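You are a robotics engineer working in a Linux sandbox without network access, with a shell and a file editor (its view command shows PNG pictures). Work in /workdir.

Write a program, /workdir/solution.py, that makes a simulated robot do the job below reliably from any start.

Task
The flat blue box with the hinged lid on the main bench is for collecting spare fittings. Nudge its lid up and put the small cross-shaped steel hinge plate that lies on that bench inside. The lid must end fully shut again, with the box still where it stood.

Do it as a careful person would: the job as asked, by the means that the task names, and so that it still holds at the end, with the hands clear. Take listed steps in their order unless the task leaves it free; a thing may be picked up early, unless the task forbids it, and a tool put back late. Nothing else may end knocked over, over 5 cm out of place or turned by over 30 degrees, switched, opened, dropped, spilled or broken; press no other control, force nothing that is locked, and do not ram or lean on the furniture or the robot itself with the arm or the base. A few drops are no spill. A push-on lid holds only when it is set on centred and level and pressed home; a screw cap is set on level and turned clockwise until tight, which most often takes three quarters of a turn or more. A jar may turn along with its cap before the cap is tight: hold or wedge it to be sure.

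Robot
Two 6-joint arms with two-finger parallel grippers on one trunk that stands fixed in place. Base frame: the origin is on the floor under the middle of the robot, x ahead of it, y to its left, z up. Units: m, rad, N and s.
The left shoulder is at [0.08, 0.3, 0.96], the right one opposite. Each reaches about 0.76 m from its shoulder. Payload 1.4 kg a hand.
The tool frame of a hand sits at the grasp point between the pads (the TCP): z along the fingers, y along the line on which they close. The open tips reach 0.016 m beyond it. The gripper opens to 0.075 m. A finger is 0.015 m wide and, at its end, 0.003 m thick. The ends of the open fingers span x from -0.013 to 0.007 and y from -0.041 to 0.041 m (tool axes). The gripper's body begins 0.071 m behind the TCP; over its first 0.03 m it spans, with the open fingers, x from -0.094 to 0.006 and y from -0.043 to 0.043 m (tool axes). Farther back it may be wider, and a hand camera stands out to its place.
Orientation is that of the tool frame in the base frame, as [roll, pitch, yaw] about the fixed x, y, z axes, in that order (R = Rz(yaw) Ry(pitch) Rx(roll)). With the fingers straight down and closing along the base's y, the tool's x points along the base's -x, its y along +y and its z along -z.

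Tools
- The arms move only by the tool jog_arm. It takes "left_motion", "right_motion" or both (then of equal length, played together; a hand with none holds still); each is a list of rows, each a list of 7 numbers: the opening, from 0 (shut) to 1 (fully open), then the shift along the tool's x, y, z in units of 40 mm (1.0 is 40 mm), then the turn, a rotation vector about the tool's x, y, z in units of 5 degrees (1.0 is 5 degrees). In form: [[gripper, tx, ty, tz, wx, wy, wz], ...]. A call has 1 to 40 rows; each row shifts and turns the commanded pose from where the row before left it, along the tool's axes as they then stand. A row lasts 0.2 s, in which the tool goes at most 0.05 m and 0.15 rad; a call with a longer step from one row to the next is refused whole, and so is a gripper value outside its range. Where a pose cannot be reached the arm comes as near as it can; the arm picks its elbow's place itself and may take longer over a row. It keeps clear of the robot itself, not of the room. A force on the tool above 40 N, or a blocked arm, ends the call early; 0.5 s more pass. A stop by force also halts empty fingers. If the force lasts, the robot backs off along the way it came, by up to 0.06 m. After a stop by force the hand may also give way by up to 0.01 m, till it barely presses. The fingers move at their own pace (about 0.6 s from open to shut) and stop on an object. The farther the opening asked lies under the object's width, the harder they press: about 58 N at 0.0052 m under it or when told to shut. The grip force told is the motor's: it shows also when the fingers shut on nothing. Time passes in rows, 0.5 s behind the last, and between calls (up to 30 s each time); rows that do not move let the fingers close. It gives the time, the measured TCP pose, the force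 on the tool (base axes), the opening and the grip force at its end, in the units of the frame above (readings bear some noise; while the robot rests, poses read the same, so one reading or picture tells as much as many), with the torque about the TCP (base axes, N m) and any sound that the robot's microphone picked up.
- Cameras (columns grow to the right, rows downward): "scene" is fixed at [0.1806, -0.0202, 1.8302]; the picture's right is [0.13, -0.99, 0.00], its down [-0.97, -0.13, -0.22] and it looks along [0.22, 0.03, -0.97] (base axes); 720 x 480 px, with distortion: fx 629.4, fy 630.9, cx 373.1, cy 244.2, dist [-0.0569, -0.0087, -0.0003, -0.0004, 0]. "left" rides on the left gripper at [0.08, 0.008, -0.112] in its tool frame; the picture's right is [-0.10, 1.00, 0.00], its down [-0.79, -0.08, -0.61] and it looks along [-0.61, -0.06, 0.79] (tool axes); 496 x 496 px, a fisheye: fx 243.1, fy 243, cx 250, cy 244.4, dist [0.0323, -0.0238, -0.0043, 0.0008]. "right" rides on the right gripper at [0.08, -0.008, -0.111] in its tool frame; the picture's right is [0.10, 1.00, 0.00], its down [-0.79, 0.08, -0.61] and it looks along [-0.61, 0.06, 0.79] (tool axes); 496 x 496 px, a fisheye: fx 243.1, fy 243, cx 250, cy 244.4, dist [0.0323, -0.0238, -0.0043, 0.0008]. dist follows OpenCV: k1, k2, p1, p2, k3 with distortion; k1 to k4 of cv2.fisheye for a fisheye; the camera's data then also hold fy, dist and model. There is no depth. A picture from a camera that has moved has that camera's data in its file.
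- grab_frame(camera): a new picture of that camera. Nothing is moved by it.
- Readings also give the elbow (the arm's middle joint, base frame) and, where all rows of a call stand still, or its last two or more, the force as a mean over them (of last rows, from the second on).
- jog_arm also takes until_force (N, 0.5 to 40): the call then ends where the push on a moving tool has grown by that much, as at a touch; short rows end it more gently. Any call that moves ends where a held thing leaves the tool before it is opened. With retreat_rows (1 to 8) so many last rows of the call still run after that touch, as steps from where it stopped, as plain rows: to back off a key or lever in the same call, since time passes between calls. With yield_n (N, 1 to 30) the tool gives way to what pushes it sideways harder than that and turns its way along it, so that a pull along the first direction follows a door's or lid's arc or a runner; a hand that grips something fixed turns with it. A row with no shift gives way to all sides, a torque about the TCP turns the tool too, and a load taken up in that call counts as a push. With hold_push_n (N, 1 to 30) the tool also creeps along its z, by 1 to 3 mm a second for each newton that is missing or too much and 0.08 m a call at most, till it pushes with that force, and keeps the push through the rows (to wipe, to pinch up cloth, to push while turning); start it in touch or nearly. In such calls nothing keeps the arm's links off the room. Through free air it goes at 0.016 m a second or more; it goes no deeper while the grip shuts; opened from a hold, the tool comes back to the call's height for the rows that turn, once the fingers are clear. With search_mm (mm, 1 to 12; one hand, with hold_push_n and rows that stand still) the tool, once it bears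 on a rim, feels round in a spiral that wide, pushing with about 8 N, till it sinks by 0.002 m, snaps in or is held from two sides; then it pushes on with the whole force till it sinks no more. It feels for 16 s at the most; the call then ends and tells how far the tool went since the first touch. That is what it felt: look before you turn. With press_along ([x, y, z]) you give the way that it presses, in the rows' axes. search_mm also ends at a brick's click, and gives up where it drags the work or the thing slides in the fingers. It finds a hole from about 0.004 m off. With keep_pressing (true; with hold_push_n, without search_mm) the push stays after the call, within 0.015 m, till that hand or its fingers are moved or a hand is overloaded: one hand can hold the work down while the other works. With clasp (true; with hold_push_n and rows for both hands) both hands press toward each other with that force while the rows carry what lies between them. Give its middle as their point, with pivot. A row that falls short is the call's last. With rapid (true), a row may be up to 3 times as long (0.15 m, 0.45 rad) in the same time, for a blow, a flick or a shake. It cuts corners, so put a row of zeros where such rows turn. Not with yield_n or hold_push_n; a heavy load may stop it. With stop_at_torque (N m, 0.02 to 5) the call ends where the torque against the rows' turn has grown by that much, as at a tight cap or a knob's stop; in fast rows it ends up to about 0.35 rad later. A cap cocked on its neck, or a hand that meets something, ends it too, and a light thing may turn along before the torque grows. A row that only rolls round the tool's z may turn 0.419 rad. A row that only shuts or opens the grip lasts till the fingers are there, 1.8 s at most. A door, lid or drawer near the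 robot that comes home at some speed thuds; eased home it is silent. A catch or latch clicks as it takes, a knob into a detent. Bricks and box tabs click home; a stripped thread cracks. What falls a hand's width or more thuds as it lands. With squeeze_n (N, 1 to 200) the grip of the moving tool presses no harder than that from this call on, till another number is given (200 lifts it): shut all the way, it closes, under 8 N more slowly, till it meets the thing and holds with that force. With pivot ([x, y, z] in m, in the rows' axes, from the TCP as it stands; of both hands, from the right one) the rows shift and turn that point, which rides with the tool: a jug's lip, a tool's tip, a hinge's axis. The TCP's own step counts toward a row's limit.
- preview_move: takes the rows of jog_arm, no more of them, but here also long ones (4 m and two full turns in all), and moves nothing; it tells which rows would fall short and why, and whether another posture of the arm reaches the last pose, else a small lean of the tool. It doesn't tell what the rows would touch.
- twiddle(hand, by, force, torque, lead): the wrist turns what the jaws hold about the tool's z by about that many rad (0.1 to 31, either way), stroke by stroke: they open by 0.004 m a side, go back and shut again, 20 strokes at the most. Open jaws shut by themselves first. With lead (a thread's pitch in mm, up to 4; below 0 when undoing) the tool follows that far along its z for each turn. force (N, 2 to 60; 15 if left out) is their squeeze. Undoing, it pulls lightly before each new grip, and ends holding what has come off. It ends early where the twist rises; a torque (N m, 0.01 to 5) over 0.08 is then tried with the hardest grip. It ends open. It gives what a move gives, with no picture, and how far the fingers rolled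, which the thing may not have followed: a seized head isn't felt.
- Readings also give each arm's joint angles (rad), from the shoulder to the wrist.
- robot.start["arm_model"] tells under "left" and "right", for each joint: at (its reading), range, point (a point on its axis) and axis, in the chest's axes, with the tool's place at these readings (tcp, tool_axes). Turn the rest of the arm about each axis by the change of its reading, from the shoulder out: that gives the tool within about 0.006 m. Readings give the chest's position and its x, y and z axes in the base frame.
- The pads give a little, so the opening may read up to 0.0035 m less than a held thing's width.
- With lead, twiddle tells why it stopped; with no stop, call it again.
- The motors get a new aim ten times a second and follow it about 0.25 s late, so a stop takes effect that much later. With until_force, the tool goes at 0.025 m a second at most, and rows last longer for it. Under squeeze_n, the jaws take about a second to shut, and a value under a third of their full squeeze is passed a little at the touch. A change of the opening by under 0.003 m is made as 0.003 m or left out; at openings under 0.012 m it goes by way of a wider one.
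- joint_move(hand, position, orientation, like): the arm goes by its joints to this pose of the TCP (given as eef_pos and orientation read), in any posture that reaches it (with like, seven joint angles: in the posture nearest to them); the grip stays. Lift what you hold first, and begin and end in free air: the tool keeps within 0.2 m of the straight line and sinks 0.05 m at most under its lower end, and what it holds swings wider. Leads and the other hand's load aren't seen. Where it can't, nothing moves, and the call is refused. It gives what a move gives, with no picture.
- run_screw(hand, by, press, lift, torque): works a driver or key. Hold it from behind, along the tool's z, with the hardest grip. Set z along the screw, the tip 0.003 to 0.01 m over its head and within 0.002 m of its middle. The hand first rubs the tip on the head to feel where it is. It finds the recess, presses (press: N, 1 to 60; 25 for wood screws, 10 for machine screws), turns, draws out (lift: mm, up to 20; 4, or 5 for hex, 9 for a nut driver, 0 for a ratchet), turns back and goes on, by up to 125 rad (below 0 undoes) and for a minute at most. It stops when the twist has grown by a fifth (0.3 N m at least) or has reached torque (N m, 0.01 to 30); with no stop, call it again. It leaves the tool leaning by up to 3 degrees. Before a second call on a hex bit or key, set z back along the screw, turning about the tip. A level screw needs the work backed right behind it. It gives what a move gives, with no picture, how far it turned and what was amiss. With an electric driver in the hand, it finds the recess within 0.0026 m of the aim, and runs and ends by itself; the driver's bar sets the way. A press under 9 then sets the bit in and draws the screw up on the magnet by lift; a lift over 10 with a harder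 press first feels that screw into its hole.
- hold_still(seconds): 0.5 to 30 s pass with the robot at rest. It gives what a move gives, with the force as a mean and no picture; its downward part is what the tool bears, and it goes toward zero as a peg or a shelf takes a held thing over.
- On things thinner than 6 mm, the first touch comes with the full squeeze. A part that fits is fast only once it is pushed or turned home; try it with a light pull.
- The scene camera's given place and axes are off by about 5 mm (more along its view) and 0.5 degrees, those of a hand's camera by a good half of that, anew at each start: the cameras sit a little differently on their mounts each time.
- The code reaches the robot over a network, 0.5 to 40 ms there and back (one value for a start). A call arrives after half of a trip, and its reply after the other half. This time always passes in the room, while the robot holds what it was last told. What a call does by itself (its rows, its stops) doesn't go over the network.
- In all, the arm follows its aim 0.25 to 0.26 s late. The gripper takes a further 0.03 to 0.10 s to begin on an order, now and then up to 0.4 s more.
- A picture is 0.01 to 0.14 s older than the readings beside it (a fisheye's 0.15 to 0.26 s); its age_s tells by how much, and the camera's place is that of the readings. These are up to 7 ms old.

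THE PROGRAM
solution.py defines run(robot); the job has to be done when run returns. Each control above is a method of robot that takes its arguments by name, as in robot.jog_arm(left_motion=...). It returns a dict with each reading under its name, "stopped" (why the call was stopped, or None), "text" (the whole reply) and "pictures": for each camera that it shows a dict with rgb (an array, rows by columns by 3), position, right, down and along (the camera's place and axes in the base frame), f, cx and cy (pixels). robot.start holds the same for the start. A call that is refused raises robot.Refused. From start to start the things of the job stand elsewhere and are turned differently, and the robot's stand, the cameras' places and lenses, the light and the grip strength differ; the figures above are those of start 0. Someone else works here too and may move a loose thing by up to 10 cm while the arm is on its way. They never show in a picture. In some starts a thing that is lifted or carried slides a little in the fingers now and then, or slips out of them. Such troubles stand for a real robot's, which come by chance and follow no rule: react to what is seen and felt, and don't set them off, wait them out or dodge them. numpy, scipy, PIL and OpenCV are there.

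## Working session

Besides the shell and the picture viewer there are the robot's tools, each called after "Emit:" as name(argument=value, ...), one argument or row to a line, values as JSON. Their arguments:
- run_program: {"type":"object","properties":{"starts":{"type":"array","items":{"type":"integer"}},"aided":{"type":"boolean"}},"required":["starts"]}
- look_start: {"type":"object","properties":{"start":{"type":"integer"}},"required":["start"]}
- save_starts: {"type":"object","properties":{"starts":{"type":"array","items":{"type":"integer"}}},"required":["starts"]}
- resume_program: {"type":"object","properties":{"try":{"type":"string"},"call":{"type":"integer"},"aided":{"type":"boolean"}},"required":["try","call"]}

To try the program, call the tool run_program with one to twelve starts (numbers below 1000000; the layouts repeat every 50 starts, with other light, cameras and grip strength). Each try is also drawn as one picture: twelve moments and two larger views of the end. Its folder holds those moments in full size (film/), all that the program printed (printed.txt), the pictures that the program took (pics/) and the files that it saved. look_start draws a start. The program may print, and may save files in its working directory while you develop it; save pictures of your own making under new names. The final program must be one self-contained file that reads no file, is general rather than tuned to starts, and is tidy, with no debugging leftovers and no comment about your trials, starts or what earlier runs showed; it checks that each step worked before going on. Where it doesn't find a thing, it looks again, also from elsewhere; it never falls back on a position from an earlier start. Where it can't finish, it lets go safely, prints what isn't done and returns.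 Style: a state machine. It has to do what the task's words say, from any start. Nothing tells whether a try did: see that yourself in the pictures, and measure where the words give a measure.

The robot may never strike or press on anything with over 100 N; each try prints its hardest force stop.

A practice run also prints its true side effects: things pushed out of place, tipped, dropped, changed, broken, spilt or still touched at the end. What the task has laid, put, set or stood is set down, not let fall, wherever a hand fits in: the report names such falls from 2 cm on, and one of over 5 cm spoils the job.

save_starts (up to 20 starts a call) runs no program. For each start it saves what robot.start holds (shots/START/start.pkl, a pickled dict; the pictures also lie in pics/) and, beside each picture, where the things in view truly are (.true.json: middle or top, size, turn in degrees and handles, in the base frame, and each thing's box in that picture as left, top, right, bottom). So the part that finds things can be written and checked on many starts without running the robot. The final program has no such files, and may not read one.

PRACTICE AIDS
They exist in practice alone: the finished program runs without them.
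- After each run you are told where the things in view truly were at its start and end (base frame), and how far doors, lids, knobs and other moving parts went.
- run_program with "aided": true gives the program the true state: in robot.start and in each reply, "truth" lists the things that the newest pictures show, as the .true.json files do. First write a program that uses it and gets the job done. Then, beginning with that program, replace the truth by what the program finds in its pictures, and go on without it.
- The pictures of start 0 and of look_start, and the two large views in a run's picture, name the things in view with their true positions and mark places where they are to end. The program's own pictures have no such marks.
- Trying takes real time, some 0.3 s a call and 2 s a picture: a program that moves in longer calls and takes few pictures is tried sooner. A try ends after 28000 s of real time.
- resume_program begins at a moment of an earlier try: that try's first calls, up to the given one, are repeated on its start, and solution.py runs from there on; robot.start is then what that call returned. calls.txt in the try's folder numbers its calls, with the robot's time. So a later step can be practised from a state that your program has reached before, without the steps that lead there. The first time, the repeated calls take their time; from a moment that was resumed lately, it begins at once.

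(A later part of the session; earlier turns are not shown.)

```bash
cd /workdir; cat src/e_arms.py src/f_plan.py
```

```text
# ---------------------------------------------------------------- moving the arms

@dataclass(frozen=True)
class Aim:
    """Where a hand's fingertips are to be, how far apart, and the force with which they press."""
    tip: np.ndarray
    axes: np.ndarray
    width: float = 0.0
    force: np.ndarray = field(default_factory=lambda: np.zeros(3))
    contact: np.ndarray = field(default_factory=lambda: np.zeros(3))     # tool axes, from the tip

    @property
    def tcp(self):
        return self.tip - self.axes @ TIP

    def moved(self, shift, **changes):
        return replace(self, tip=self.tip + shift, **changes)

    def toward(self, other, share):
        return replace(other, tip=self.tip + share * (other.tip - self.tip),
                       axes=self.axes @ turn(share * turn_vector(self.axes.T @ other.axes)),
                       width=self.width + share * (other.width - self.width),
                       force=self.force + share * (other.force - self.force))


def leaning(heading, tilt, roll=0.0):
    """Tool axes with the fingers tilted from straight down toward a heading; unrolled, the camera is underneath."""
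    return rot_z(heading) @ rot_y(-tilt) @ rot_z(roll) @ FINGERS_DOWN


class Arm:
    """One arm: what it was told, what it reads, and where its hand truly is."""

    def __init__(self, name, reply):
        self.name, self.side = name, SIDES[name]
        self.error = np.zeros(6)        # true pose less read pose, as last seen by the hand's camera
        self.bias = np.zeros(6)         # added to the joints against sag and friction
        self.mount = None
        self.read(reply)
        self.stand()
        self.aim = Aim(self.tip, self.axes, self.width)

    def read(self, reply):
        self.read_tcp = np.array(reply[self.name + "_eef_pos"])
        self.read_axes = Rotation.from_euler("xyz", reply[self.name + "_orientation"]).as_matrix()
        self.q = np.delete(reply[self.name + "_joint angles"], 2)
        self.width = reply[self.name + "_gripper_width"]
        self.push = -np.array(reply[self.name + "_ft_force"])

    def stand(self):
        """After a stop the command is where the arm stands."""
        self.command = (self.read_tcp, self.read_axes)

    def forget_error(self):
        self.error, self.bias = np.zeros(6), np.zeros(6)
        self.aim = Aim(self.tip, self.axes, self.aim.width)

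    @property
    def axes(self):
        return turn(self.error[3:]) @ self.read_axes

    @property
    def tip(self):
        return self.read_tcp + self.error[:3] + self.axes @ TIP

    @property
    def contact(self):
        return self.tip + self.axes @ self.aim.contact

    def joints(self, aim):
        """The joint readings at which the hand truly is at the aim."""
        q, _ = inverse(self.side, aim.tcp - self.error[:3], turn(-self.error[3:]) @ aim.axes)
        return np.clip(q, JOINT_LOW, JOINT_HIGH)

    def lag(self):
        """By how much the joints trail the aim."""
        return self.joints(self.aim) - self.q

    def catch_up(self):
        self.bias = np.clip(self.bias + self.lag(), -0.06, 0.06)

    def pose_at(self, q):
        """The pose to command for these joint angles, kept within their range and short of a straight arm."""
        low = JOINT_LOW + [0, 0, 0.15 + LEAST_BEND, 0, 0, 0]
        return forward(self.side, np.clip(q, low + 0.005, JOINT_HIGH - 0.005))[:2]

    def command_for(self, aim):
        """The joints are springs: they are sent beyond the aim by as much as its force needs."""
        q = self.joints(aim)
        wrench = np.r_[aim.force, np.cross(aim.axes @ (TIP + aim.contact), aim.force)]
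        return self.pose_at(q + self.bias + jacobian(self.side, q).T @ wrench / STIFFNESS)

    def steps_to(self, pose):
        return max(np.linalg.norm(pose[0] - self.command[0]) / 0.04,
                   np.linalg.norm(turn_vector(self.command[1].T @ pose[1])) / 0.13)

    def rows_to(self, pose, width, count):
        tcp, axes = self.command
        shift, spin = (pose[0] - tcp) / count, turn_vector(axes.T @ pose[1]) / count
        opening = min(max(width / FULL_OPENING, 0.0), 1.0)
        self.command = pose
        return [np.r_[opening, (axes @ turn(i * spin)).T @ shift / 0.04, np.degrees(spin) / 5].tolist()
                for i in range(count)]


class Rig:
    """The robot, moved by aims."""

    def __init__(self, robot):
        self.robot = robot
        self.arms = self.left, self.right = [Arm(name, robot.start) for name in SIDES]
        self.clicked = False
        for arm in self.arms:
            self.hand_camera(arm, robot.start["pictures"][arm.name])

    def other(self, arm):
        return self.right if arm is self.left else self.left

    def call(self, name, **arguments):
        reply = getattr(self.robot, name)(**arguments)
        self.clicked |= any("heard" in line and "click" in line for line in reply["text"].splitlines())
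        for arm in self.arms:
            arm.read(reply)
            if reply["stopped"]:
                arm.stand()
        return reply["stopped"]

    def play(self, tracks, **options):
        """Runs through lists of (pose, width), one for each moving arm, in step. Tells why it was stopped."""
        rows = {arm: [] for arm in tracks}
        for points in zip(*tracks.values()):
            count = int(max(arm.steps_to(pose) for arm, (pose, _) in zip(tracks, points))) + 1
            for arm, (pose, width) in zip(tracks, points):
                rows[arm] += arm.rows_to(pose, width, count)
        for first in range(0, len(rows[next(iter(rows))]), 40):
            motions = {arm.name + "_motion": rows[arm][first:first + 40] for arm in rows}
            stopped = self.call("jog_arm", **motions, **options)
            if stopped:
                return stopped
        return None

    def follow(self, ways, **options):
        """Takes each hand through its list of aims."""
        tracks = {arm: [(arm.command_for(aim), aim.width) for aim in way] for arm, way in ways.items()}
        for arm, way in ways.items():
            arm.aim = way[-1]
        return self.play(tracks, **options)

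    def move(self, aims, rows=1, **options):
        """Takes each hand straight to its aim, in this many rows at least."""
        rows = max(rows, *[int(np.linalg.norm(aim.tip - arm.aim.tip) / 0.012) + 1 for arm, aim in aims.items()])
        return self.follow({arm: [arm.aim.toward(aim, (i + 1) / rows) for i in range(rows)]
                            for arm, aim in aims.items()}, **options)

    def settle(self, aims, tolerance=0.0015, rows=1, tries=6):
        """Like move, and corrects till the readings agree with the aims."""
        for _ in range(tries):
            stopped = self.move(aims, rows)
            if stopped:
                raise Trouble(f"a hand was stopped ({stopped})")
            rows, off = 1, {}
            for arm, aim in aims.items():
                miss = jacobian(arm.side, arm.q) @ arm.lag()
                if np.linalg.norm(miss[:3]) > tolerance or np.linalg.norm(miss[3:]) > 9 * tolerance:
                    arm.catch_up()
                    off[arm] = aim
            aims = off
            if not aims:
                break

    def rejoin(self, arm):
        """Sends an arm that has strayed from its command back to it, in the usual posture."""
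        tcp, axes = arm.command
        self.call("joint_move", hand=arm.name, position=tcp.tolist(),
                  orientation=Rotation.from_matrix(axes).as_euler("xyz").tolist(),
                  like=np.insert(arm.joints(arm.aim), 2, 0.0).tolist())

    def scene_camera(self):
        camera = Camera(self.robot.grab_frame(camera="scene")["pictures"]["scene"])
        for arm in self.arms:
            camera.hide_balls(*arm_balls(arm.side, arm.q, arm.width))
        return camera

    def hand_camera(self, arm, picture=None):
        camera = Camera(picture or self.robot.grab_frame(camera=arm.name)["pictures"][arm.name])
        if arm.mount is None and arm.width > 0.03:
            arm.mount = find_mount(camera, arm.read_tcp, arm.read_axes, arm.width)
        if arm.mount is not None:
            camera.position = camera.position + arm.read_axes @ arm.mount
        solids = [camera.local(solid @ arm.read_axes.T + arm.read_tcp) for solid in gripper_solids(arm.width)[:-1]]
        camera.hidden = grow(camera.mask(solids), 6) | (camera.rgb.max(2) < 8)
        return camera


class Pinch:
    """A fingertip of each hand, pressed on the box's two short walls. The walls are too smooth to give a hold."""

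    def __init__(self, rig, box, aims):
        self.rig, self.box, self.aims = rig, box, aims
        self.lead = {arm: np.zeros(3) for arm in aims}

    @property
    def spacing(self):
        return np.linalg.norm(self.rig.left.contact - self.rig.right.contact)

    def squeeze(self, force, rows=2):
        """Presses with this force, and steers the fingertips back to their places along the walls."""
        if self.rig.move({arm: aim.moved(self.lead[arm], force=-force * (outward(self.box, arm) + 0.09 * UP))
                          for arm, aim in self.aims.items()}, rows):
            raise Trouble("the hands were stopped at the seam")
        along = self.box.axes[:, 1]
        for arm, aim in self.aims.items():
            self.lead[arm] += 0.8 * along * (along @ (aim.tip + aim.axes @ aim.contact - arm.contact))

    def seat(self, force):
        """Slides the fingertips down the lid's skirt till they catch on the base's rim."""
        for share in (1 / 3, 2 / 3, 1):
            self.squeeze(share * force)
        for _ in range(9):
            sliding = [arm for arm in self.aims if arm.push[2] > -6.5 and arm.contact[2] > BENCH + 0.035]
            if not sliding:
                break
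            for arm in sliding:
                self.lead[arm] -= 0.007 * UP
            self.squeeze(force, 4)

    def wedge(self, forces):
        """Presses harder and harder, with little weight on the rim, till the fingertips sink in. Then eases off."""
        for force in forces:
            before = self.spacing
            for arm in self.aims:
                self.lead[arm] += np.clip(0.0025 * (-arm.push[2] - 2), -0.005, 0.01) * UP
            self.squeeze(force)
            if before - self.spacing > 0.0025:
                break
        for share in (0.7, 0.4, 0.1):
            for arm in self.aims:
                self.lead[arm][2] *= 0.6
            self.squeeze(share * force)


# ---------------------------------------------------------------- planning

def hand_points(width):
    """Points all over the gripper's skin, in tool axes."""
    solids = gripper_solids(width)
    return np.vstack([np.linspace(solid, np.roll(solid, shift, 0), 3, endpoint=False).reshape(-1, 3)
                      for solid in solids for shift in (1, 2, 4)])


def block_gap(points, low, high):
    beyond = np.maximum(low - points, points - high)
    return np.linalg.norm(np.maximum(beyond, 0), axis=1) + np.minimum(beyond.max(1), 0)


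@dataclass
class Room:
    """What the hands have to keep clear of."""
    edge: float = BENCH_LOW[0]
    box: Place = None
    lid_angle: float = 0.0

    def box_gap(self, points):
        local, half = self.box.local(points), np.array([HALF_LENGTH, HALF_WIDTH + 0.004, 0])
        base = block_gap(local, -half, half + SEAM * UP)
        hollow = -block_gap(local, [-0.091, -0.055, -1], [0.091, 0.055, 1])
        lid = block_gap(with_lid(local, -self.lid_angle), -half + SEAM * UP, half + LID_TOP * UP)
        return min(np.maximum(base, hollow).min(), lid.min())

    def gap(self, points):
        bench = block_gap(points, [self.edge, -9, 0], [9, 9, BENCH]).min()
        return min(bench, self.box_gap(points)) if self.box else bench

    def gap_at(self, side, q, skin):
        tcp, axes, joints = forward(side, q)
        return min(self.gap(skin @ axes.T + tcp), self.gap(np.array(joints[2:])) - 0.045)


def parked(arm, wide=False):
    """An aim beside the bench, out of the scene camera's way."""
    heading = arm.side * (1.1 if wide else 0.65)
    return Aim(arm_base(arm.side) + rot_z(heading) @ [0.29, 0, 0.04], leaning(heading, 0.25), FULL_OPENING)


def lookout(arm):
    """An aim high over the bench, from which the hand's camera looks down on it."""
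    return Aim(np.array([0.5, 0.17 * arm.side, BENCH + 0.24]), leaning(-0.3 * arm.side, 0.85), FULL_OPENING)


def joint_way(room, arm, aim):
    """Joint angles that lead from where the arm is to an aim, past the bench and the box."""
    if inverse(arm.side, aim.tcp, aim.axes)[1] < -0.03:
        raise Trouble(f"the {arm.name} arm can't reach")
    start, end = arm.q, arm.joints(aim)
    skin = hand_points(max(arm.aim.width, aim.width))

    def raised(q, height):
        tcp, axes, _ = forward(arm.side, q)
        for share in (1.0, 0.6, 0.3):
            other, margin = inverse(arm.side, tcp + share * height * UP, axes)
            if margin > 0.02:
                return other
        return q

    def through(*vias):
        stops = [start, *vias, end]
        return np.vstack([np.linspace(a, b, int(abs(b - a).max() / 0.1) + 2)[1:] for a, b in zip(stops, stops[1:])])

    def gap(way):
        return min(room.gap_at(arm.side, q, skin) for q in way)

    wanted = min(0.04, gap([start]), gap([end])) - 0.004
    ways = [through()] + [through(raised(start, h), raised(end, h)) for h in (0.03, 0.07, 0.12)]
    ways.append(through(raised(start, 0.07), arm.joints(parked(arm)), raised(end, 0.07)))
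    return max(ways, key=lambda way: min(gap(way), wanted))


def plan_bearing(arms, places, spot_pairs, steep=0.2):
    """Picks a pair of spots on the lid (box axes) and the hands' attitudes to bear on them at all these places.

    Gives a score (1 is ample room and reach, 0 is none) and for each arm its spot and axes."""
    skin = hand_points(0.0)
    skin = skin[skin[:, 2] < -0.03]
    best_score, best = 0.0, None

    def attitudes(arm, spot):
        tips = [place.world(spot) for place in places]
        reach = np.mean(tips, 0) - arm_base(arm.side)
        found = []
        for heading in np.arctan2(reach[1], reach[0]) - arm.side * np.radians([0, 20, 40]):
            for tilt in np.radians([15, 22, 30, 40, 50, 58]):
                aims = [Aim(tip, leaning(heading, tilt)) for tip in tips]
                poses = [inverse(arm.side, aim.tcp, aim.axes) for aim in aims]
                score = min(min(margin for _, margin in poses) / 0.25, 1.0) - steep * tilt
                if score > 0 and all(Room(box=place).gap(skin @ aim.axes.T + aim.tcp) > 0.012
                                     for place, aim in zip(places, aims)):
                    found.append((score, aims[0].axes, [arm_balls(arm.side, q, 0.0) for q, _ in poses]))
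        return sorted(found, key=lambda option: -option[0])[:8]

    for spots in spot_pairs:
        lefts, rights = (attitudes(arm, spot) for arm, spot in zip(arms, spots))
        for left in lefts:
            for right in rights:
                room = (min(map(clearance, left[2], right[2])) - 0.012) / 0.04
                score = min(left[0], right[0], room) * (0.45 + 3 * np.linalg.norm(spots[0] - spots[1]))
                if score > best_score:
                    best_score, best = score, dict(zip(arms, zip(spots, (left[1], right[1]))))
    return best_score, best


def plan_slide(arms, start, end):
    """How far toward the end the box can be slid in one go, and how the hands bear on it for that."""
    plans = []
    for share in (1.0, 0.7, 0.4):
        places = [start.toward(end, share * k) for k in (0, 0.5, 1)]
        ways = [rot_z(angle) @ AHEAD for angle in np.radians(np.arange(0, 360, 15))]
        ways = [way / max(abs(way[0]) / 0.078, abs(way[1]) / 0.044) for way in ways
                if min((place.axes @ way)[1] for place in places) > 0.5]
        score, bearing = plan_bearing(arms, places, [(way + LID_TOP * UP, LID_TOP * UP - way) for way in ways])
        plans.append((score, places[-1], bearing))
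        if score > 0.35:
            break
    score, end, bearing = max(plans, key=lambda plan: plan[0])
    if not bearing:
        raise Trouble("the box can't be reached with both hands")
    return end, bearing


def outward(box, arm):
    """The normal of the short wall on this arm's side, with the tab facing the robot."""
    return arm.side * box.axes[:, 0]


def side_aim(box, arm, beyond, v, w, tilt, swing, width, stand_off=0.0):
    """Puts the corner of the lower fingertip at (v, w), so far beyond the arm's short wall.

    The fingers tilt toward the wall and swing toward the hinge; the upper finger stands off the wall."""
    out, back = outward(box, arm), -box.axes[:, 1]
    tilt, swing, stand_off = np.radians([tilt, swing, stand_off])
    axes = frame(np.cos(tilt) * (back * np.sin(swing) - UP * np.cos(swing)) - out * np.sin(tilt), -out)
    upper = np.sign(axes[:, 1] @ back)
    axes = turn(np.cross(upper * axes[:, 1], out) * stand_off) @ axes
    contact = np.array([0.005, -upper * (width / 2 + 0.0015), 0])
    corner = box.world([0, v, w]) + out * (HALF_LENGTH + beyond)
    return Aim(corner - axes @ contact, axes, width, contact=contact)


def fork_aim(box, arm, degrees, beyond):
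    """The open hand as a fork on the lid's side edge, its lower finger this far round the hinge."""
    last_swing = np.interp(box.x, [0.5, 0.55], [22, 33])        # fingers that point ahead reach farther
    radius, tilt, swing, stand_off = (np.interp(degrees, [15, 90], ends)
                                      for ends in ([0.088, 0.078], [50, 44], [35, last_swing], [0, 9]))
    _, v, w = HINGE + rot_x(np.radians(degrees)) @ [0, radius, 0]
    beyond -= FULL_OPENING * np.sin(np.radians(stand_off))
    return side_aim(box, arm, beyond, v, w, tilt, swing, FULL_OPENING, stand_off)


@dataclass(frozen=True)
class Grasp:
    """A way to take the plate by its bar."""
    arm: Arm
    plate: Place
    quarters: int           # even: by the bar's ends; odd: by its sides, standing on the wing
    tilt: float

    @property
    def span(self):
        return 2 * (BAR[0] if self.quarters % 2 else BAR[1])

    @property
    def aim(self):
        height = 0.001 + 0.006 * abs(np.sin(self.tilt)) + WING[2] * (self.quarters % 2)
        return Aim(self.plate.centre + height * UP, leaning(self.plate.yaw + self.quarters * np.pi / 2, self.tilt),
                   self.span + 0.022)

    @property
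    def held(self):
        """The held plate's corners, in tool axes from the tip."""
        return (self.plate.world(np.vstack(PLATE_SOLIDS)) - self.aim.tip) @ self.aim.axes

    def putting(self, point, axes):
        """The aim at which the held plate touches down on this point."""
        return Aim(point - (self.held @ axes.T)[:, 2].min() * UP, axes)


def room_for(room, arm, aims):
    """1 where the arm has ample reach and room at all these aims, 0 or less where it has none."""
    score = 1.0
    for aim in aims:
        q, margin = inverse(arm.side, aim.tcp, aim.axes)
        if margin < 0.04:
            return 0.0
        skin = hand_points(aim.width)
        points = skin @ aim.axes.T + aim.tcp
        score = min(score, margin / 0.25, room.box_gap(points) / 0.02,
                    (points[skin[:, 2] < -0.04, 2].min() - BENCH) / 0.02)
    return score


def plan_grasps(room, arms, plate):
    """The best grasp of each kind, with scores, the best first."""
    found = []
    for arm in arms:
        for quarters in range(4):
            grasps = [Grasp(arm, plate, quarters, tilt) for tilt in np.radians(np.arange(-20, 46, 4))]
            scores = [room_for(room, arm, [grasp.aim, grasp.aim.moved(0.04 * UP)]) for grasp in grasps]
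            found.append(max(((score * (1 - 0.6 * abs(grasp.tilt - 0.15) - 0.05 * (quarters % 2)), grasp)
                              for score, grasp in zip(scores, grasps)), key=lambda option: option[0]))
    return sorted((option for option in found if option[0] > 0.1), key=lambda option: -option[0])


def plan_put(room, grasp, points):
    """The aim at which the held plate is best set down on one of these points, or None."""
    arm, options = grasp.arm, []
    for point in points:
        reach = point - arm_base(arm.side)
        for swing in np.radians(np.arange(-100, 101, 20)):
            for tilt in np.radians(np.arange(-10, 41, 5)):
                aim = grasp.putting(point, leaning(np.arctan2(reach[1], reach[0]) + swing, tilt))
                if abs(tilt - grasp.tilt) < 0.55:
                    score = room_for(room, arm, [replace(aim, width=grasp.span + 0.012), aim.moved(0.06 * UP)])
                    options.append((score * (1 - abs(tilt - grasp.tilt) - 0.05 * abs(swing)), aim))
    score, aim = max(options, key=lambda option: option[0])
    return aim if score > 0.1 else None


def plan_draw(room, arms, plate, ends):
    """The arm, its axes and the one of these ends with which a fingertip best draws the plate there; or None."""
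    top, options = BAR[2] * UP, []
    for end in ends:
        way = np.linspace(plate.centre, end.centre, 12)
        room_left = min(1.0, (room.box_gap(way + SEAM * UP) - 0.02) / 0.02)
        for arm in arms if room_left > 0 else ():
            reach = plate.centre - arm_base(arm.side)
            for swing, tilt, roll in corners([-0.5, 0, 0.5], [0.2, 0.4, 0.6, 0.75, 0.9, 1.0], [-1, 0, 1]):
                axes = leaning(np.arctan2(reach[1], reach[0]) + swing, tilt, roll)
                aims = [Aim(point + top, axes) for point in (way[0], way[0] + 0.03 * UP, way[4], way[-1])]
                score = min(room_left, room_for(room, arm, aims)) * (1 - 0.3 * tilt - 0.1 * abs(roll))
                options.append((score - 0.3 * plate.distance(end), score, (arm, axes, end)))
    return max((option for option in options if option[1] > 0.1), key=lambda option: option[0], default=[None])[-1]
```

```bash
cd /workdir; cat src/g_job.py
```

```text
# ---------------------------------------------------------------- the job

SLIDE_PRESS = 9.0           # N with which each hand bears on the lid to slide the box
DRAW_PRESS = 6.0            # N with which a fingertip bears on the plate to draw it along
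WEDGE_V = 0.034             # how far toward the tab the fingertips enter the seam
FORK_IN = -0.018            # where the forks' tips are, from the lid's side edges
PLATE_MATCH = 0.7           # a picture that matches less than this doesn't show the plate
WIDEST_SEAM = 0.003         # a wider dark band under the lid is a gap
SURE_OF_TAB = 15            # so many edge points tell the tab from the hinge

# How often each state may be entered.
STOWING = {"see_plate": 40, "draw_plate": 8, "bring_box": 14, "unlatch": 5, "raise_lid": 4, "pick_plate": 8}
TRIES = {"start": 1, "recover": 40, "see_box": 70, **STOWING, "put_plate": 10, "put_plate_back": 3,
         "lower_lid": 4, "press_lid": 4, "return_box": 14}


class Job:
    """Each state is a method that returns the name of the next."""

    def __init__(self, robot):
        self.rig = Rig(robot)
        self.room = Room()
        self.tries = dict(TRIES)
        self.scene = None           # the newest scene picture
        self.home = None            # where the box stood
        self.spot = None            # where it is opened, with its tab toward the robot
        self.tab_votes = 0.0        # the evidence that the tab is on the side where it is taken to be
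        self.plate = None           # where the plate was last seen on the bench
        self.grasp = None
        self.way_out = {}           # the shifts by which hands in touch with something back off
        self.shut = True
        self.touched = self.stowed = self.given_up = False

    @property
    def box(self):
        return self.room.box

    @property
    def lid_up(self):
        return self.room.lid_angle > AJAR

    @property
    def at_home(self):
        """Whether the box stands where it stood; a miss that several slides didn't mend is left."""
        slack = 1 + 0.15 * (TRIES["return_box"] - self.tries["return_box"])
        return self.box.distance(self.home) < 0.004 * slack and abs(self.box.turn_to(self.home)) < 0.03 * slack

    @property
    def holding(self):
        return bool(self.grasp) and abs(self.grasp.arm.width - self.grasp.span) < 0.007

    # ---- looking

    def count_tab_votes(self, fit):
        """Weighs on which side the tab is. Tells whether the box was taken the wrong way round."""
        self.tab_votes += fit.tab_votes()
        if self.tab_votes >= -2:
            return False
        self.tab_votes = -self.tab_votes
        self.room.box, self.home = (replace(place, yaw=wrap(place.yaw + np.pi)) for place in (self.box, self.home))
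        return True

    def views(self):
        """Pictures of the bench: the one at hand, one with the arms farther aside, and one from each hand."""
        yield self.scene
        self.park(wide=True)
        yield self.rig.scene_camera()
        for arm in self.rig.arms:
            self.travel({arm: lookout(arm)})
            self.sight(arm)
            yield self.true_camera(arm, self.rig.hand_camera(arm))
            self.park()

    def true_camera(self, arm, camera):
        return Fit(camera, arm.read_tcp, self.box, arm.error, np.ones(6)).corrected_camera()

    def plate_inside(self, camera):
        reach = np.array([0.13, 0.13])
        plate, match = find_plate(camera, self.box.centre[:2] - reach, self.box.centre[:2] + reach, level=BENCH + FLOOR)
        return match > 0.6 and (abs(self.box.local(plate.centre)[:2]) < [0.09, 0.055]).all()

    def sight(self, arm):
        """Finds where a hand truly is, from the box in its picture."""
        camera = self.rig.hand_camera(arm)
        for guess in (arm.error, np.zeros(6)):
            fit = BoxFit(camera, arm.read_tcp, self.box, self.room.lid_angle, guess, [0.012] * 3 + [0.07] * 3)
            if fit.sound and np.linalg.norm(fit.x[:3]) < 0.045:
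                if self.shut and self.tab_votes < 3 * SURE_OF_TAB and self.count_tab_votes(fit):
                    raise Trouble("the tab is on the other side")
                arm.error = fit.x
                return fit
        raise Trouble(f"the {arm.name} hand's camera doesn't find the box where it was")

    def sight_both(self):
        for arm in self.rig.arms:
            self.sight(arm)

    def check_lid(self):
        """Looks at the seam from low down, at a corner beside the tab, to tell whether the lid is shut."""
        for arm in (self.rig.right, self.rig.left):
            spot = self.box.world([0.11 * arm.side, 0.1, 0.1])
            self.travel({arm: Aim(spot, leaning(-0.9 * arm.side, 0.9), FULL_OPENING)})
            height = self.sight(arm).gap_height()
            if height is not None:
                self.shut = height < WIDEST_SEAM
                self.room.lid_angle = 0.0 if self.shut else AJAR
                return
            self.park()
        raise Trouble("the seam is not to be seen")

    def sight_plate(self, arm):
        """Finds where a hand truly is, from the plate in its picture."""
        camera = self.rig.hand_camera(arm)
        near = self.plate.centre[:2]
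        plate, _ = find_plate(self.true_camera(arm, camera), near - 0.07, near + 0.07, 0.001)
        guess = arm.error + np.r_[self.plate.centre - plate.centre, np.zeros(3)]
        fit = PlateFit(camera, arm.read_tcp, self.plate, guess, [0.01, 0.01, 0.006, 0.04, 0.04, 0.15])
        if fit.match < PLATE_MATCH or np.linalg.norm(fit.x[:3]) > 0.045 or abs(fit.x[5]) > 0.25:
            raise Trouble("the plate is no longer where it was")
        arm.error = fit.x

    # ---- moving

    def travel(self, aims):
        """Takes hands through free air to new aims."""
        ways = {arm: joint_way(self.room, arm, aim) for arm, aim in aims.items()}
        count = max(map(len, ways.values()))
        tracks = {}
        for arm, way in ways.items():
            picks = np.minimum(np.arange(count), len(way) - 1)
            tracks[arm] = [(arm.pose_at(q + arm.bias), aims[arm].width) for q in way[picks]]
            arm.aim = aims[arm]
        stopped = self.rig.play(tracks)
        if stopped:
            raise Trouble(f"a hand was stopped on its way ({stopped})")

    def park(self, wide=False):
        aims = {arm: parked(arm, wide) for arm in self.rig.arms}
        aims = {arm: aim for arm, aim in aims.items() if np.linalg.norm(aim.tip - arm.aim.tip) > 0.01}
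        if aims:
            self.travel(aims)
        for arm in aims:
            if arm.steps_to((arm.read_tcp, arm.read_axes)) > 1.5:
                self.rig.rejoin(arm)

    def back_off(self):
        """Takes the force off the hands and draws them out of touch."""
        way_out, self.way_out = self.way_out, {}
        if way_out:
            self.rig.move({arm: Aim(arm.tip, arm.aim.axes, arm.aim.width) for arm in way_out}, 3)
            self.rig.settle({arm: arm.aim.moved(shift) for arm, shift in way_out.items()}, 0.008, tries=4)

    def drag(self, aims_at, press):
        """Fingertips that hover near aims_at(0) bear down there and move on to aims_at(1)."""
        rig, first, last = self.rig, aims_at(0.0), aims_at(1.0)
        rig.settle({arm: aim.moved(0.014 * UP) for arm, aim in first.items()}, 0.0025)
        self.way_out = {arm: 0.035 * UP for arm in first}
        lead = {arm: 0.002 * UP for arm in first}
        count = int(max(np.linalg.norm(last[arm].tip - first[arm].tip) for arm in first) / 0.035) + 1
        for step in range(count + 6):
            aims = aims_at(min(step / count, 1.0))
            stopped = rig.move({arm: aim.moved(lead[arm], force=-press * UP) for arm, aim in aims.items()},
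                               5 if step == 0 else 1)
            misses = {arm: (aim.tip - arm.tip) * [1, 1, 0] for arm, aim in aims.items()}
            worst = max(map(np.linalg.norm, misses.values()))
            if stopped or worst > 0.045 or step >= count and worst < 0.002:
                break
            for arm in first:
                lead[arm] += 0.8 * misses[arm]
        rig.move({arm: replace(arm.aim, tip=np.r_[arm.tip[:2], arm.aim.tip[2]]) for arm in first}, 2)
        self.back_off()

    def slide(self, end):
        """Both hands bear on the lid and take the box along, toward this end."""
        start = self.box
        end, bearing = plan_slide(self.rig.arms, start, end)
        length = max(np.linalg.norm(end.world(spot) - start.world(spot)) for spot, _ in bearing.values())
        stretch = 1 + min(0.004 / length, 0.5)          # the fingers give, so the box trails them

        def aims_at(share):
            place = start.toward(end, share * stretch)
            return {arm: Aim(place.world(spot), axes) for arm, (spot, axes) in bearing.items()}

        self.travel({arm: aim.moved(0.04 * UP) for arm, aim in aims_at(0).items()})
        self.sight_both()
        self.touched = True
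        self.drag(aims_at, SLIDE_PRESS)
        self.room.box = end

    def next_slide(self, goal):
        """The next place on the way to a goal. The box is turned far only at the work spot, which has room."""
        turning = self.box.turn_to(goal)
        if abs(turning) < 0.3:
            return goal
        if self.box.distance(self.spot) > 0.03:
            return replace(self.spot, yaw=self.box.yaw)
        return replace(self.spot, yaw=self.box.yaw + turning / np.ceil(abs(turning) / 1.15))

    def plate_in_the_way(self):
        """Whether the box would meet the plate, or leave no room to take it."""
        track = np.linspace(self.box.centre, self.spot.centre, 10)
        grasps = plan_grasps(Room(self.room.edge, self.spot, WIDE_OPEN), self.rig.arms, self.plate)
        swept = min(Room(box=replace(self.box, x=x, y=y)).box_gap([self.plate.centre + SEAM * UP]) for x, y, _ in track)
        return swept < 0.045 or self.plate.distance(self.spot) < 0.165 or not grasps or grasps[0][0] < 0.55

    # ---- states

    def start(self):
        self.rig.move({arm: arm.aim.moved(0.1 * UP) for arm in self.rig.arms})
        return "see_box"

    def see_box(self):
        """Finds the box and its lid in the scene picture, with the hands away."""
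        for wide in (False, True):
            self.park(wide)
            self.scene = self.rig.scene_camera()
            fit = find_box(self.scene, self.box, may_be_open=not self.shut)
            if fit:
                break
        else:
            raise Trouble("the box is not to be seen")
        self.room.box, self.room.lid_angle = fit.place(), fit.lid_angle
        if not self.touched:
            self.home, self.room.edge = self.box, find_bench_edge(self.scene, self.box)
            self.spot = Place(max(self.room.edge + 0.062, 0.48), 0.0, np.pi / 2)
        if self.shut:
            self.count_tab_votes(fit)
        if not self.given_up and (self.lid_up or not self.stowed):
            return "see_plate"
        return self.next_to_tidy()

    def next_to_tidy(self):
        if self.lid_up:
            return "lower_lid"
        if not self.shut and self.tries["press_lid"]:
            return "press_lid"
        return None if self.at_home else "return_box"

    def see_plate(self):
        """Finds the plate, in the box or on the bench, and picks the next step toward stowing it."""
        for camera in self.views():
            self.stowed = self.lid_up and self.plate_inside(camera)
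            if self.stowed:
                self.park()
                return self.next_to_tidy()
            plate, match = find_plate(camera, (self.room.edge - 0.04, BENCH_LOW[1]))
            if match > PLATE_MATCH:
                break
        else:
            raise Trouble("the plate is not to be seen")
        self.plate = plate
        self.park()
        if self.lid_up:
            grasps = plan_grasps(self.room, self.rig.arms, plate)
            return "pick_plate" if grasps and (grasps[0][0] > 0.4 or not self.tries["draw_plate"]) else "draw_plate"
        if self.plate_in_the_way() and self.tries["draw_plate"] > 3:
            return "draw_plate"
        slack = 1 if self.shut else 1.6
        miss = abs(self.box.x - self.spot.x), abs(self.box.y - self.spot.y), abs(self.box.turn_to(self.spot))
        if (miss > slack * np.array([0.012, 0.025, 0.06])).any():
            return "bring_box"
        return "unlatch" if self.shut else "raise_lid"

    def draw_plate(self):
        """A fingertip draws the plate to a free place within easy reach."""
        plate = self.plate
        ends = [Place(max(self.room.edge + x, 0.44), y, plate.yaw) for x in (0.06, 0.1) for y in (0.22, 0.27)]
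        plan = plan_draw(self.room, self.rig.arms, plate, ends)
        if not plan:
            raise Trouble("the plate is out of reach")
        arm, axes, end = plan
        top = (BAR[2] + 0.006 * abs(axes[2, 0])) * UP

        def aims_at(share):
            return {arm: Aim(plate.toward(end, share).centre + top, axes)}

        self.travel({arm: aims_at(0)[arm].moved(0.06 * UP)})
        self.sight_plate(arm)
        self.rig.settle({arm: aims_at(0)[arm].moved(0.03 * UP)}, 0.003)
        self.sight_plate(arm)
        self.drag(aims_at, DRAW_PRESS)
        return "see_box"

    def bring_box(self):
        self.slide(self.next_slide(self.spot))
        return "see_box"

    def come_beside(self, aims):
        """Brings both hands in from the sides, to just short of these aims."""
        out = {arm: outward(self.box, arm) for arm in aims}
        self.travel({arm: aim.moved(0.06 * out[arm] - 0.02 * AHEAD + 0.005 * UP) for arm, aim in aims.items()})
        self.sight_both()
        self.rig.settle({arm: aim.moved(0.018 * out[arm]) for arm, aim in aims.items()}, 0.003)
        self.sight_both()
        self.way_out = {arm: 0.045 * out[arm] for arm in aims}
        self.rig.settle({arm: aim.moved(0.004 * out[arm]) for arm, aim in aims.items()})

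    def unlatch(self):
        """A fingertip on either side wedges into the seam and nudges the lid off its catch."""
        wedges = {arm: side_aim(self.box, arm, 0.0, WEDGE_V, 0.051, 45, 25, 0.04, 8) for arm in self.rig.arms}
        self.come_beside(wedges)
        if self.tab_votes < SURE_OF_TAB:
            raise Trouble("the tab can't be told from the hinge")
        self.touched, self.shut = True, False
        pinch = Pinch(self.rig, self.box, wedges)
        pinch.seat(12)
        pinch.wedge(range(14, 29, 2))
        self.back_off()
        return "see_box"

    def forks(self, degrees, beyond):
        return {arm: fork_aim(self.box, arm, degrees, beyond) for arm in self.rig.arms}

    def swing_lid(self, way):
        """The forks follow a list of (degrees, beyond), and draw out to the sides."""
        for degrees, beyond in way:
            self.rig.settle(self.forks(degrees, beyond), 0.003, rows=2, tries=2)
        self.back_off()
        return "see_box"

    def raise_lid(self):
        """The lower fingers slip into the gap and take the lid round to its stop."""
        self.check_lid()
        if self.shut:
            raise Trouble("the lid is still on its catch")
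        self.come_beside(self.forks(6, 0.0))
        Pinch(self.rig, self.box, self.forks(6, 0.0)).seat(8)
        entry = [(7, -0.006), (10, -0.009), (13, -0.013)]
        return self.swing_lid(entry + [(degrees, FORK_IN) for degrees in range(17, 98, 8)])

    def lower_lid(self):
        """The forks take the standing lid and ease it down onto its catch."""
        self.come_beside(self.forks(97, 0.008))
        leaving = [(11, -0.014), (7, -0.008), (4, -0.003), (2.5, 0.005)]
        return self.swing_lid([(degrees, FORK_IN) for degrees in range(97, 16, -8)] + leaving)

    def pick_plate(self):
        grasp = plan_grasps(self.room, self.rig.arms, self.plate)[0][1]
        rig, arm, aim = self.rig, grasp.arm, grasp.aim
        self.travel({arm: aim.moved(0.06 * UP)})
        self.sight_plate(arm)
        rig.settle({arm: aim.moved(0.025 * UP)}, 0.002)
        self.sight_plate(arm)
        rig.settle({arm: aim.moved(0.014 * UP)})
        self.way_out = {arm: 0.04 * UP}
        bias = arm.bias
        rig.settle({arm: aim}, rows=3, tries=3)
        rig.move({arm: replace(arm.aim, width=0.0)})
        rig.call("hold_still", seconds=0.5)
        arm.bias = bias
        self.grasp = grasp
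        rig.settle({arm: arm.aim.moved(0.02 * UP)}, 0.004, 3)
        if not self.holding:
            raise Trouble("the plate is not in the fingers")
        return "put_plate"

    def carry_to(self, aim, sight):
        """Carries the plate just above the height of the box's rim, sets it down at the aim and lets go."""
        rig, grasp = self.rig, self.grasp
        arm = grasp.arm
        over = grasp.putting(np.r_[aim.tip[:2], BENCH + SEAM + 0.008], aim.axes)
        self.way_out = {}
        rig.settle({arm: grasp.putting(np.r_[arm.aim.tip[:2], BENCH + SEAM + 0.008], arm.aim.axes)}, 0.003)
        sight(arm)
        for share in (0.33, 0.5, 1.0):
            rig.settle({arm: arm.aim.toward(over, share)}, 0.004)
        sight(arm)
        rig.settle({arm: aim.moved(0.012 * UP)}, 0.002)
        bias = arm.bias
        rig.settle({arm: aim.moved(-0.001 * UP)}, rows=3, tries=3)
        rig.move({arm: replace(arm.aim, width=grasp.span + 0.014)}, 4)
        arm.bias, self.grasp, self.way_out = bias, None, {arm: 0.08 * UP}
        self.back_off()
        return "see_box"

    def put_plate(self):
        aim = plan_put(self.room, self.grasp, [self.box.world([u, 0.008, FLOOR]) for u in (-0.03, 0, 0.03)])
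        if not aim:
            return "put_plate_back"
        return self.carry_to(aim, self.sight)

    def put_plate_back(self):
        return self.carry_to(self.grasp.putting(self.grasp.plate.centre, self.grasp.aim.axes), lambda arm: None)

    def press_lid(self):
        """Both hands press the lid home near its tab, harder and harder till the catch clicks."""
        rig, box = self.rig, self.box
        self.room.lid_angle = AJAR
        spots = [[with_lid([arm.side * u, 0.04, LID_TOP], AJAR) for arm in rig.arms] for u in (0.06, 0.075)]
        _, bearing = plan_bearing(rig.arms, [box], spots, steep=0.6)
        if not bearing:
            raise Trouble("the lid can't be reached with both hands")
        aims = {arm: Aim(box.world(spot), axes) for arm, (spot, axes) in bearing.items()}
        above = {arm: aim.moved(0.04 * UP) for arm, aim in aims.items()}
        self.travel(above)
        self.sight_both()
        rig.settle({arm: aim.moved(0.012 * UP) for arm, aim in aims.items()}, 0.003)
        self.way_out = {arm: 0.045 * UP for arm in aims}
        rig.clicked = False
        for force in range(3, 22, 2):
            if rig.move({arm: replace(aim, force=-force * UP) for arm, aim in aims.items()}, 3) or rig.clicked:
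                break
        self.back_off()
        self.park()
        self.check_lid()
        if not self.shut:
            raise Trouble("the lid didn't catch")
        return "see_box"

    def return_box(self):
        self.slide(self.next_slide(self.home))
        return "see_box"

    # ---- running the states

    def recover(self):
        """Gets the hands out of touch, and gives the state to go on with."""
        if self.holding:
            return "put_plate"
        if self.grasp:
            self.way_out, self.grasp = {self.grasp.arm: 0.05 * UP}, None
        self.back_off()
        for arm in self.rig.arms:
            arm.forget_error()
        return "see_box"

    def step(self, state):
        """Runs a state, or finds the way on when it has been tried too often."""
        if not self.tries[state]:
            self.given_up = True
            return "put_plate_back" if state == "put_plate" else "see_box" if state in STOWING else None
        self.tries[state] -= 1
        try:
            return getattr(self, state)()
        except (Trouble, self.rig.robot.Refused) as trouble:
            print(f"{state}: {trouble}")
            return "recover"

    def let_go(self):
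        if self.grasp:
            arm = self.grasp.arm
            self.rig.move({arm: replace(arm.aim, width=self.grasp.span + 0.014)}, 4)
            self.way_out = {arm: 0.08 * UP}
        self.back_off()
        self.park()

    def left_undone(self):
        checks = (("the plate is not in the box", self.stowed), ("the lid is not shut", self.shut),
                  ("the box is not back in its place", not self.touched or self.at_home))
        return [words for words, done in checks if not done]


def run(robot):
    job, state = Job(robot), "start"
    try:
        while state:
            state = job.step(state)
        job.let_go()
    except (Trouble, robot.Refused) as trouble:
        print(f"the hands could not be taken clear: {trouble}")
    undone = job.left_undone()
    print("Not done: " + "; ".join(undone) if undone else "Done: the plate is in the box, which is shut and in its place.")
```

```bash
cd /workdir; ls; ls dev; cat dev/bld.sh dev/z_dev.py dev/x2.py dev/ed.py dev/sm.py dev/s1.py
```

```text
dev
pics
runs
shots
solution.py
src
start0
an.py
bld.sh
blk.py
c.png
c1.py
c2.py
cmdat.py
crops.py
dry.py
dry2.py
e1.py
e10.py
e11.py
e12.py
e13.py
e14.py
e15.py
e16.py
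e17.py
e18.py
e19.py
e2.py
e20.py
e21.py
e22.py
e23.py
e24.py
e25.py
e26.py
e27.py
e28.py
e29.py
e3.py
e30.py
e31.py
e32.py
e33.py
e34.py
e35.py
e4.py
e5.py
e6.py
e7.py
e8.py
e9.py
ed.py
fr.py
g1.py
g10.py
g11.py
g12.py
g13.py
g14.py
g15.py
g2.py
g3.py
g4.py
g5.py
g6.py
g7.py
g8.py
g9.py
grip.py
harness.py
kin.py
kin0.py
l5.py
l6.py
lg.py
lg2.py
lg3.py
lg4.py
m0.png
m1.png
m2.png
m3.png
m4.png
mk.sh
mont.py
p.png
p1.py
rect.py
s1.py
s2.py
s3.py
shape.py
shape2.py
sl.py
sm.py
srch.py
stat1.py
stiff.py
stiff2.py
summary.py
t1.py
t2.py
tips.py
trk.py
v1.py
vis0.py
x1.py
x2.py
x3.py
x4.py
z_dev.py
#!/bin/bash
cd /workdir; if [ -z "$1" ]; then cat src/[a-g]_*.py > solution.py; else cat src/[a-g]_*.py dev/z_dev.py dev/$1 > solution.py; fi


# ======== development wrapper ========
import pickle, time
np.set_printoptions(precision=4,suppress=True,linewidth=200)
class Spy:
    def __init__(s,robot):
        s.r=robot;s.start=robot.start;s.Refused=robot.Refused;s.log=[('start',{},robot.start)];s.truth=robot.start.get('truth');s.t=0
    def __getattr__(s,name):
        def f(**k):
            o=getattr(s.r,name)(**k);s.log.append((name,k,o));s.truth=o.get('truth') or s.truth;s.t=o.get('time_s',s.t)
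            if o.get('stopped') or 'short' in o['text']: print('!!',len(s.log)-1,str(o['stopped'])[:100],[l[:160] for l in o['text'].split('\n') if 'short' in l])
            for l in o['text'].split('\n'):
                if 'heard' in l: print('   ',len(s.log)-1,l[:60])
            return o
        return f
    def thing(s,n): return next((x for x in s.truth or [] if x['name']==n and 'centre' in x),None)
    def box(s):
        B,L=s.thing('lunch box'),s.thing('lunch box lid')
        if not B or not L: return None
        d=np.array(L['pivot'])-B['centre'];y=np.arctan2(-d[1],-d[0])-np.pi/2;ax=L['axis'];y2=np.arctan2(ax[1],ax[0])
        return Place(*B['centre'][:2],y+wrap(y2-y,np.pi))
    def lid(s): return (s.thing('lunch box lid') or {}).get('now')
    def say(s):
        b=s.box();P=s.thing('hinge plate')
        return '#%d t%.0f '%(len(s.log)-1,s.t)+('' if b is None else 'true %s lid %s tilt %s'%(fp(b),s.lid(),s.thing('lunch box')['tilt']))+('' if P is None else ' plate %s t%s'%(P['centre'],P['tilt']))
def fp(b): return 'None' if b is None else '(%.0f %.0f %.1f)'%(b.x*1e3,b.y*1e3,np.degrees(b.yaw))
def mm(v): return '['+' '.join('%.0f'%x for x in np.asarray(v)*1e3)+']'
def nn(v): return '['+' '.join('%.0f'%x for x in np.asarray(v))+']'
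def drawfit(fit,name):
    cam=fit.camera;im=cv2.resize(cam.rgb[...,::-1].copy(),None,fx=2,fy=2,interpolation=cv2.INTER_CUBIC)
    for S in fit.solids:
        cv2.drawContours(im,[c*2 for c in cv2.findContours(cam.mask([fit.in_camera(S,fit.x)]),cv2.RETR_LIST,cv2.CHAIN_APPROX_NONE)[0]],-1,(0,0,255),1)
    for R,c in((fit.edge_rays,(0,255,0)),(fit.seam_rays,(0,255,255))):
        for p in cam.pixels(R) if len(R) else []: cv2.circle(im,tuple(((p+.5)*2).astype(int)),1,c,-1)
    cv2.drawContours(im,[c*2 for c in cv2.findContours(cam.hidden,cv2.RETR_LIST,cv2.CHAIN_APPROX_NONE)[0]],-1,(255,0,255),1)
    cv2.imwrite(name,im)
SPY=None;JOB=None;DRAW=False
def after(cls,name,fn):
    old=getattr(cls,name)
    def new(self,*a,**k):
        try: r=old(self,*a,**k)
        except Trouble as e: print('TROUBLE in',name,e,SPY.say());raise
        fn(self,r,*a,**k);return r
    setattr(cls,name,new)
_ji=Job.__init__
def _init(self,robot):
    global JOB;JOB=self;_ji(self,robot)
Job.__init__=_init
_bi=BoxFit.__init__
def _binit(self,*a,**k):
    _bi(self,*a,**k)
    if self.camera.fisheye and (DRAW or not self.sound) or not self.camera.fisheye and self.lid_angle and DRAW: drawfit(self,'fit%03d.png'%(len(SPY.log)-1))
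BoxFit.__init__=_binit
_run=run
def run(robot):
    global SPY;SPY=Spy(robot);t=time.process_time()
    resume_fix(SPY)
    try: main(SPY)
    finally: pickle.dump(SPY.log,open('log.pkl','wb'));print('end',SPY.say(),'cpu %.0f'%(time.process_time()-t))
def main(robot): _run(robot)
def resume_fix(robot):
    "a resumed run has no start pictures"
    if 'left' not in robot.start.get('pictures',{}):
        robot.start=dict(robot.start);P={}
        for h in SIDES: P[h]=robot.grab_frame(camera=h)['pictures'][h]
        robot.start['pictures']=P
import builtins
_out=[]
def print(*a,**k):
    _out.append(' '.join(map(str,a)))
_run2=run
def run(robot):
    try: _run2(robot)
    finally:
        open('full.txt','w').write('\n'.join(_out))
        builtins.print(' / '.join(l[:70] for l in _out if l.split(':')[0] in TRIES or l.startswith(('!!','Done','Not done','end')))[-600:])
DRAW=False
STATES='see_box see_plate put_plate_back draw_plate bring_box unlatch raise_lid pick_plate put_plate lower_lid press_lid return_box'.split()
for n in STATES: after(Job,n,lambda j,r,n=n:print(n,'->',r,*(('seen',fp(j.box),'lid %.0f'%np.degrees(j.room.lid_angle),'votes %.0f'%j.tab_votes) if n=='see_box' else ('plate',fp(j.plate)) if n=='see_plate' else ()),SPY.say()))
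after(Job,'sight',lambda j,f,arm:print('  sight',len(SPY.log)-1,arm.name,mm(arm.error[:3]),np.degrees(arm.error[3:]).round(1),'m%d/%d+%d'%(f.matches,len(f.edge_rays),len(f.seam_rays))))
after(BoxFit,'gap_height',lambda f,h:print('  gap',h and round(h*1e3,1),SPY.lid()))
_pi=PlateFit.__init__
def _pinit(f,*a):
    _pi(f,*a);cam=f.camera;im=cv2.resize(cam.rgb[...,::-1].copy(),None,fx=2,fy=2,interpolation=cv2.INTER_CUBIC)
    for S in PLATE_GREY: cv2.drawContours(im,[c*2 for c in cv2.findContours(cam.mask([f.in_camera(S,f.x)]),cv2.RETR_LIST,cv2.CHAIN_APPROX_NONE)[0]],-1,(0,0,255),1)
    cv2.imwrite('fit%03d.png'%(len(SPY.log)-1),im);print('  platefit',len(SPY.log)-1,mm(f.guess[:3]),mm(f.x[:3]),np.degrees(f.x[3:]).round(1),'match %.2f'%f.match,'doubt',mm(getattr(f,'doubt',np.zeros(3))[:3]*10))
PlateFit.__init__=_pinit
def tr(rig,r,aims,*a,**k):
    j=JOB
    if j.way_out and j.state in TRACE:
        print('    ',len(SPY.log)-1,fp(SPY.box()),SPY.lid(),*['| %s p%s w%.0f'%(mm(j.box.local(arm.contact)),nn(arm.push@j.box.axes),arm.width*1e3) for arm in aims])
after(Rig,'move',tr)
TRACE=('raise_lid','lower_lid','unlatch','press_lid')
_st=Job.step
def _step(j,state):
    j.state=state;return _st(j,state)
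Job.step=_step
def sub(f,a,b,cnt=1):
    s=open(f).read();assert s.count(a)>=1,(f,a);open(f,'w').write(s.replace(a,b,cnt))
def cut(f,a,b,new):
    s=open(f).read();i=s.index(a);j=s.index(b,i) if b else len(s);open(f,'w').write(s[:i]+new+s[j:])
A,B,C,V,E,F,G=['/workdir/src/'+n+'.py' for n in 'a_head b_kin c_box d_vision e_arms f_plan g_job'.split()]
import sys,glob,re
for d in sorted(glob.glob('/workdir/runs/%s*'%sys.argv[1])):
    T=open(d+'/full.txt').read().split('\n');print('==',d[14:])
    for l in T:
        if l.startswith('     ') or re.match(r'  (sight|platefit)|see_plate|TROUBLE|    \d+ heard: $',l) or not l: continue
        if l.startswith('see_box ->') and len(sys.argv)<3: continue
        print(l.replace(' -> see_box','').replace('tilt 0 ','')[:140])
import pickle,json,time,sys
for f in('a_head','b_kin','c_box','d_vision'): exec(open(f'/workdir/src/{f}.py').read())
np.set_printoptions(precision=3,suppress=True,linewidth=200)
def truebox(things):
    B=[x for x in things if x['name']=='lunch box' and 'centre' in x][0];L=[x for x in things if x['name']=='lunch box lid'][0]
    ax=np.array(L['axis']);yaw=np.arctan2(ax[1],ax[0]);d=np.array(L['handles'][0])-L['pivot']
    if abs(L['now'])<20: yaw=np.arctan2(d[1],d[0])-np.pi/2
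    return Place(*B['centre'][:2],yaw)
def load(s):
    d=pickle.load(open(f'/workdir/shots/{s}/start.pkl','rb'));T=json.load(open(f'/workdir/shots/{s}/pics/000_scene.true.json'))['things']
    cam=Camera(d['pictures']['scene'])
    for h,sd in SIDES.items(): cam.hide_balls(*arm_balls(sd,np.delete(d[h+"_joint angles"],2),.075))
    return d,T,cam
if __name__=='__main__':
  out=[]
  for s in range(50):
    d,T,cam=load(s);tb=truebox(T);P=[x for x in T if x['name']=='hinge plate'][0]
    t0=time.time();f=find_shut_box(cam);t1=time.time()
    if f is None: print(s,'NO BOX');continue
    b=f.place();p,sc=find_plate(cam);t2=time.time();e,th=survey_bench(cam,b)
    print(s,'box %.0f %.0f yaw %.1f m %d/%d tab %.0f'%((b.x-tb.x)*1e3,(b.y-tb.y)*1e3,np.degrees(tb.turn_to(b)),f.matches,len(f.edge_rays),f.tab_votes()),'| plate %.0f %.0f yaw %.0f sc %.2f'%((p.x-P['centre'][0])*1e3,(p.y-P['centre'][1])*1e3,np.degrees(wrap(p.yaw-np.radians(P['yaw']),np.pi)),sc),'| edge %.3f'%e,'t %.1f %.1f'%(t1-t0,t2-t1))
    if s<12:
        pl=PlanView(cam,BENCH,BENCH_LOW,BENCH_HIGH,.003);im=pl.rgb[...,::-1].copy();im[~pl.seen]//=2
        ij=((th[:,:2]-pl.low)/.003).round().astype(int);im[ij[:,0],ij[:,1]]=(0,0,255);im[int(round((e-.25)/.003))]=(0,255,0);out.append(im[::-1,::-1])
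  cv2.imwrite('/workdir/dev/m0.png',np.vstack([np.hstack(out[i:i+3]) for i in range(0,12,3)]))
```

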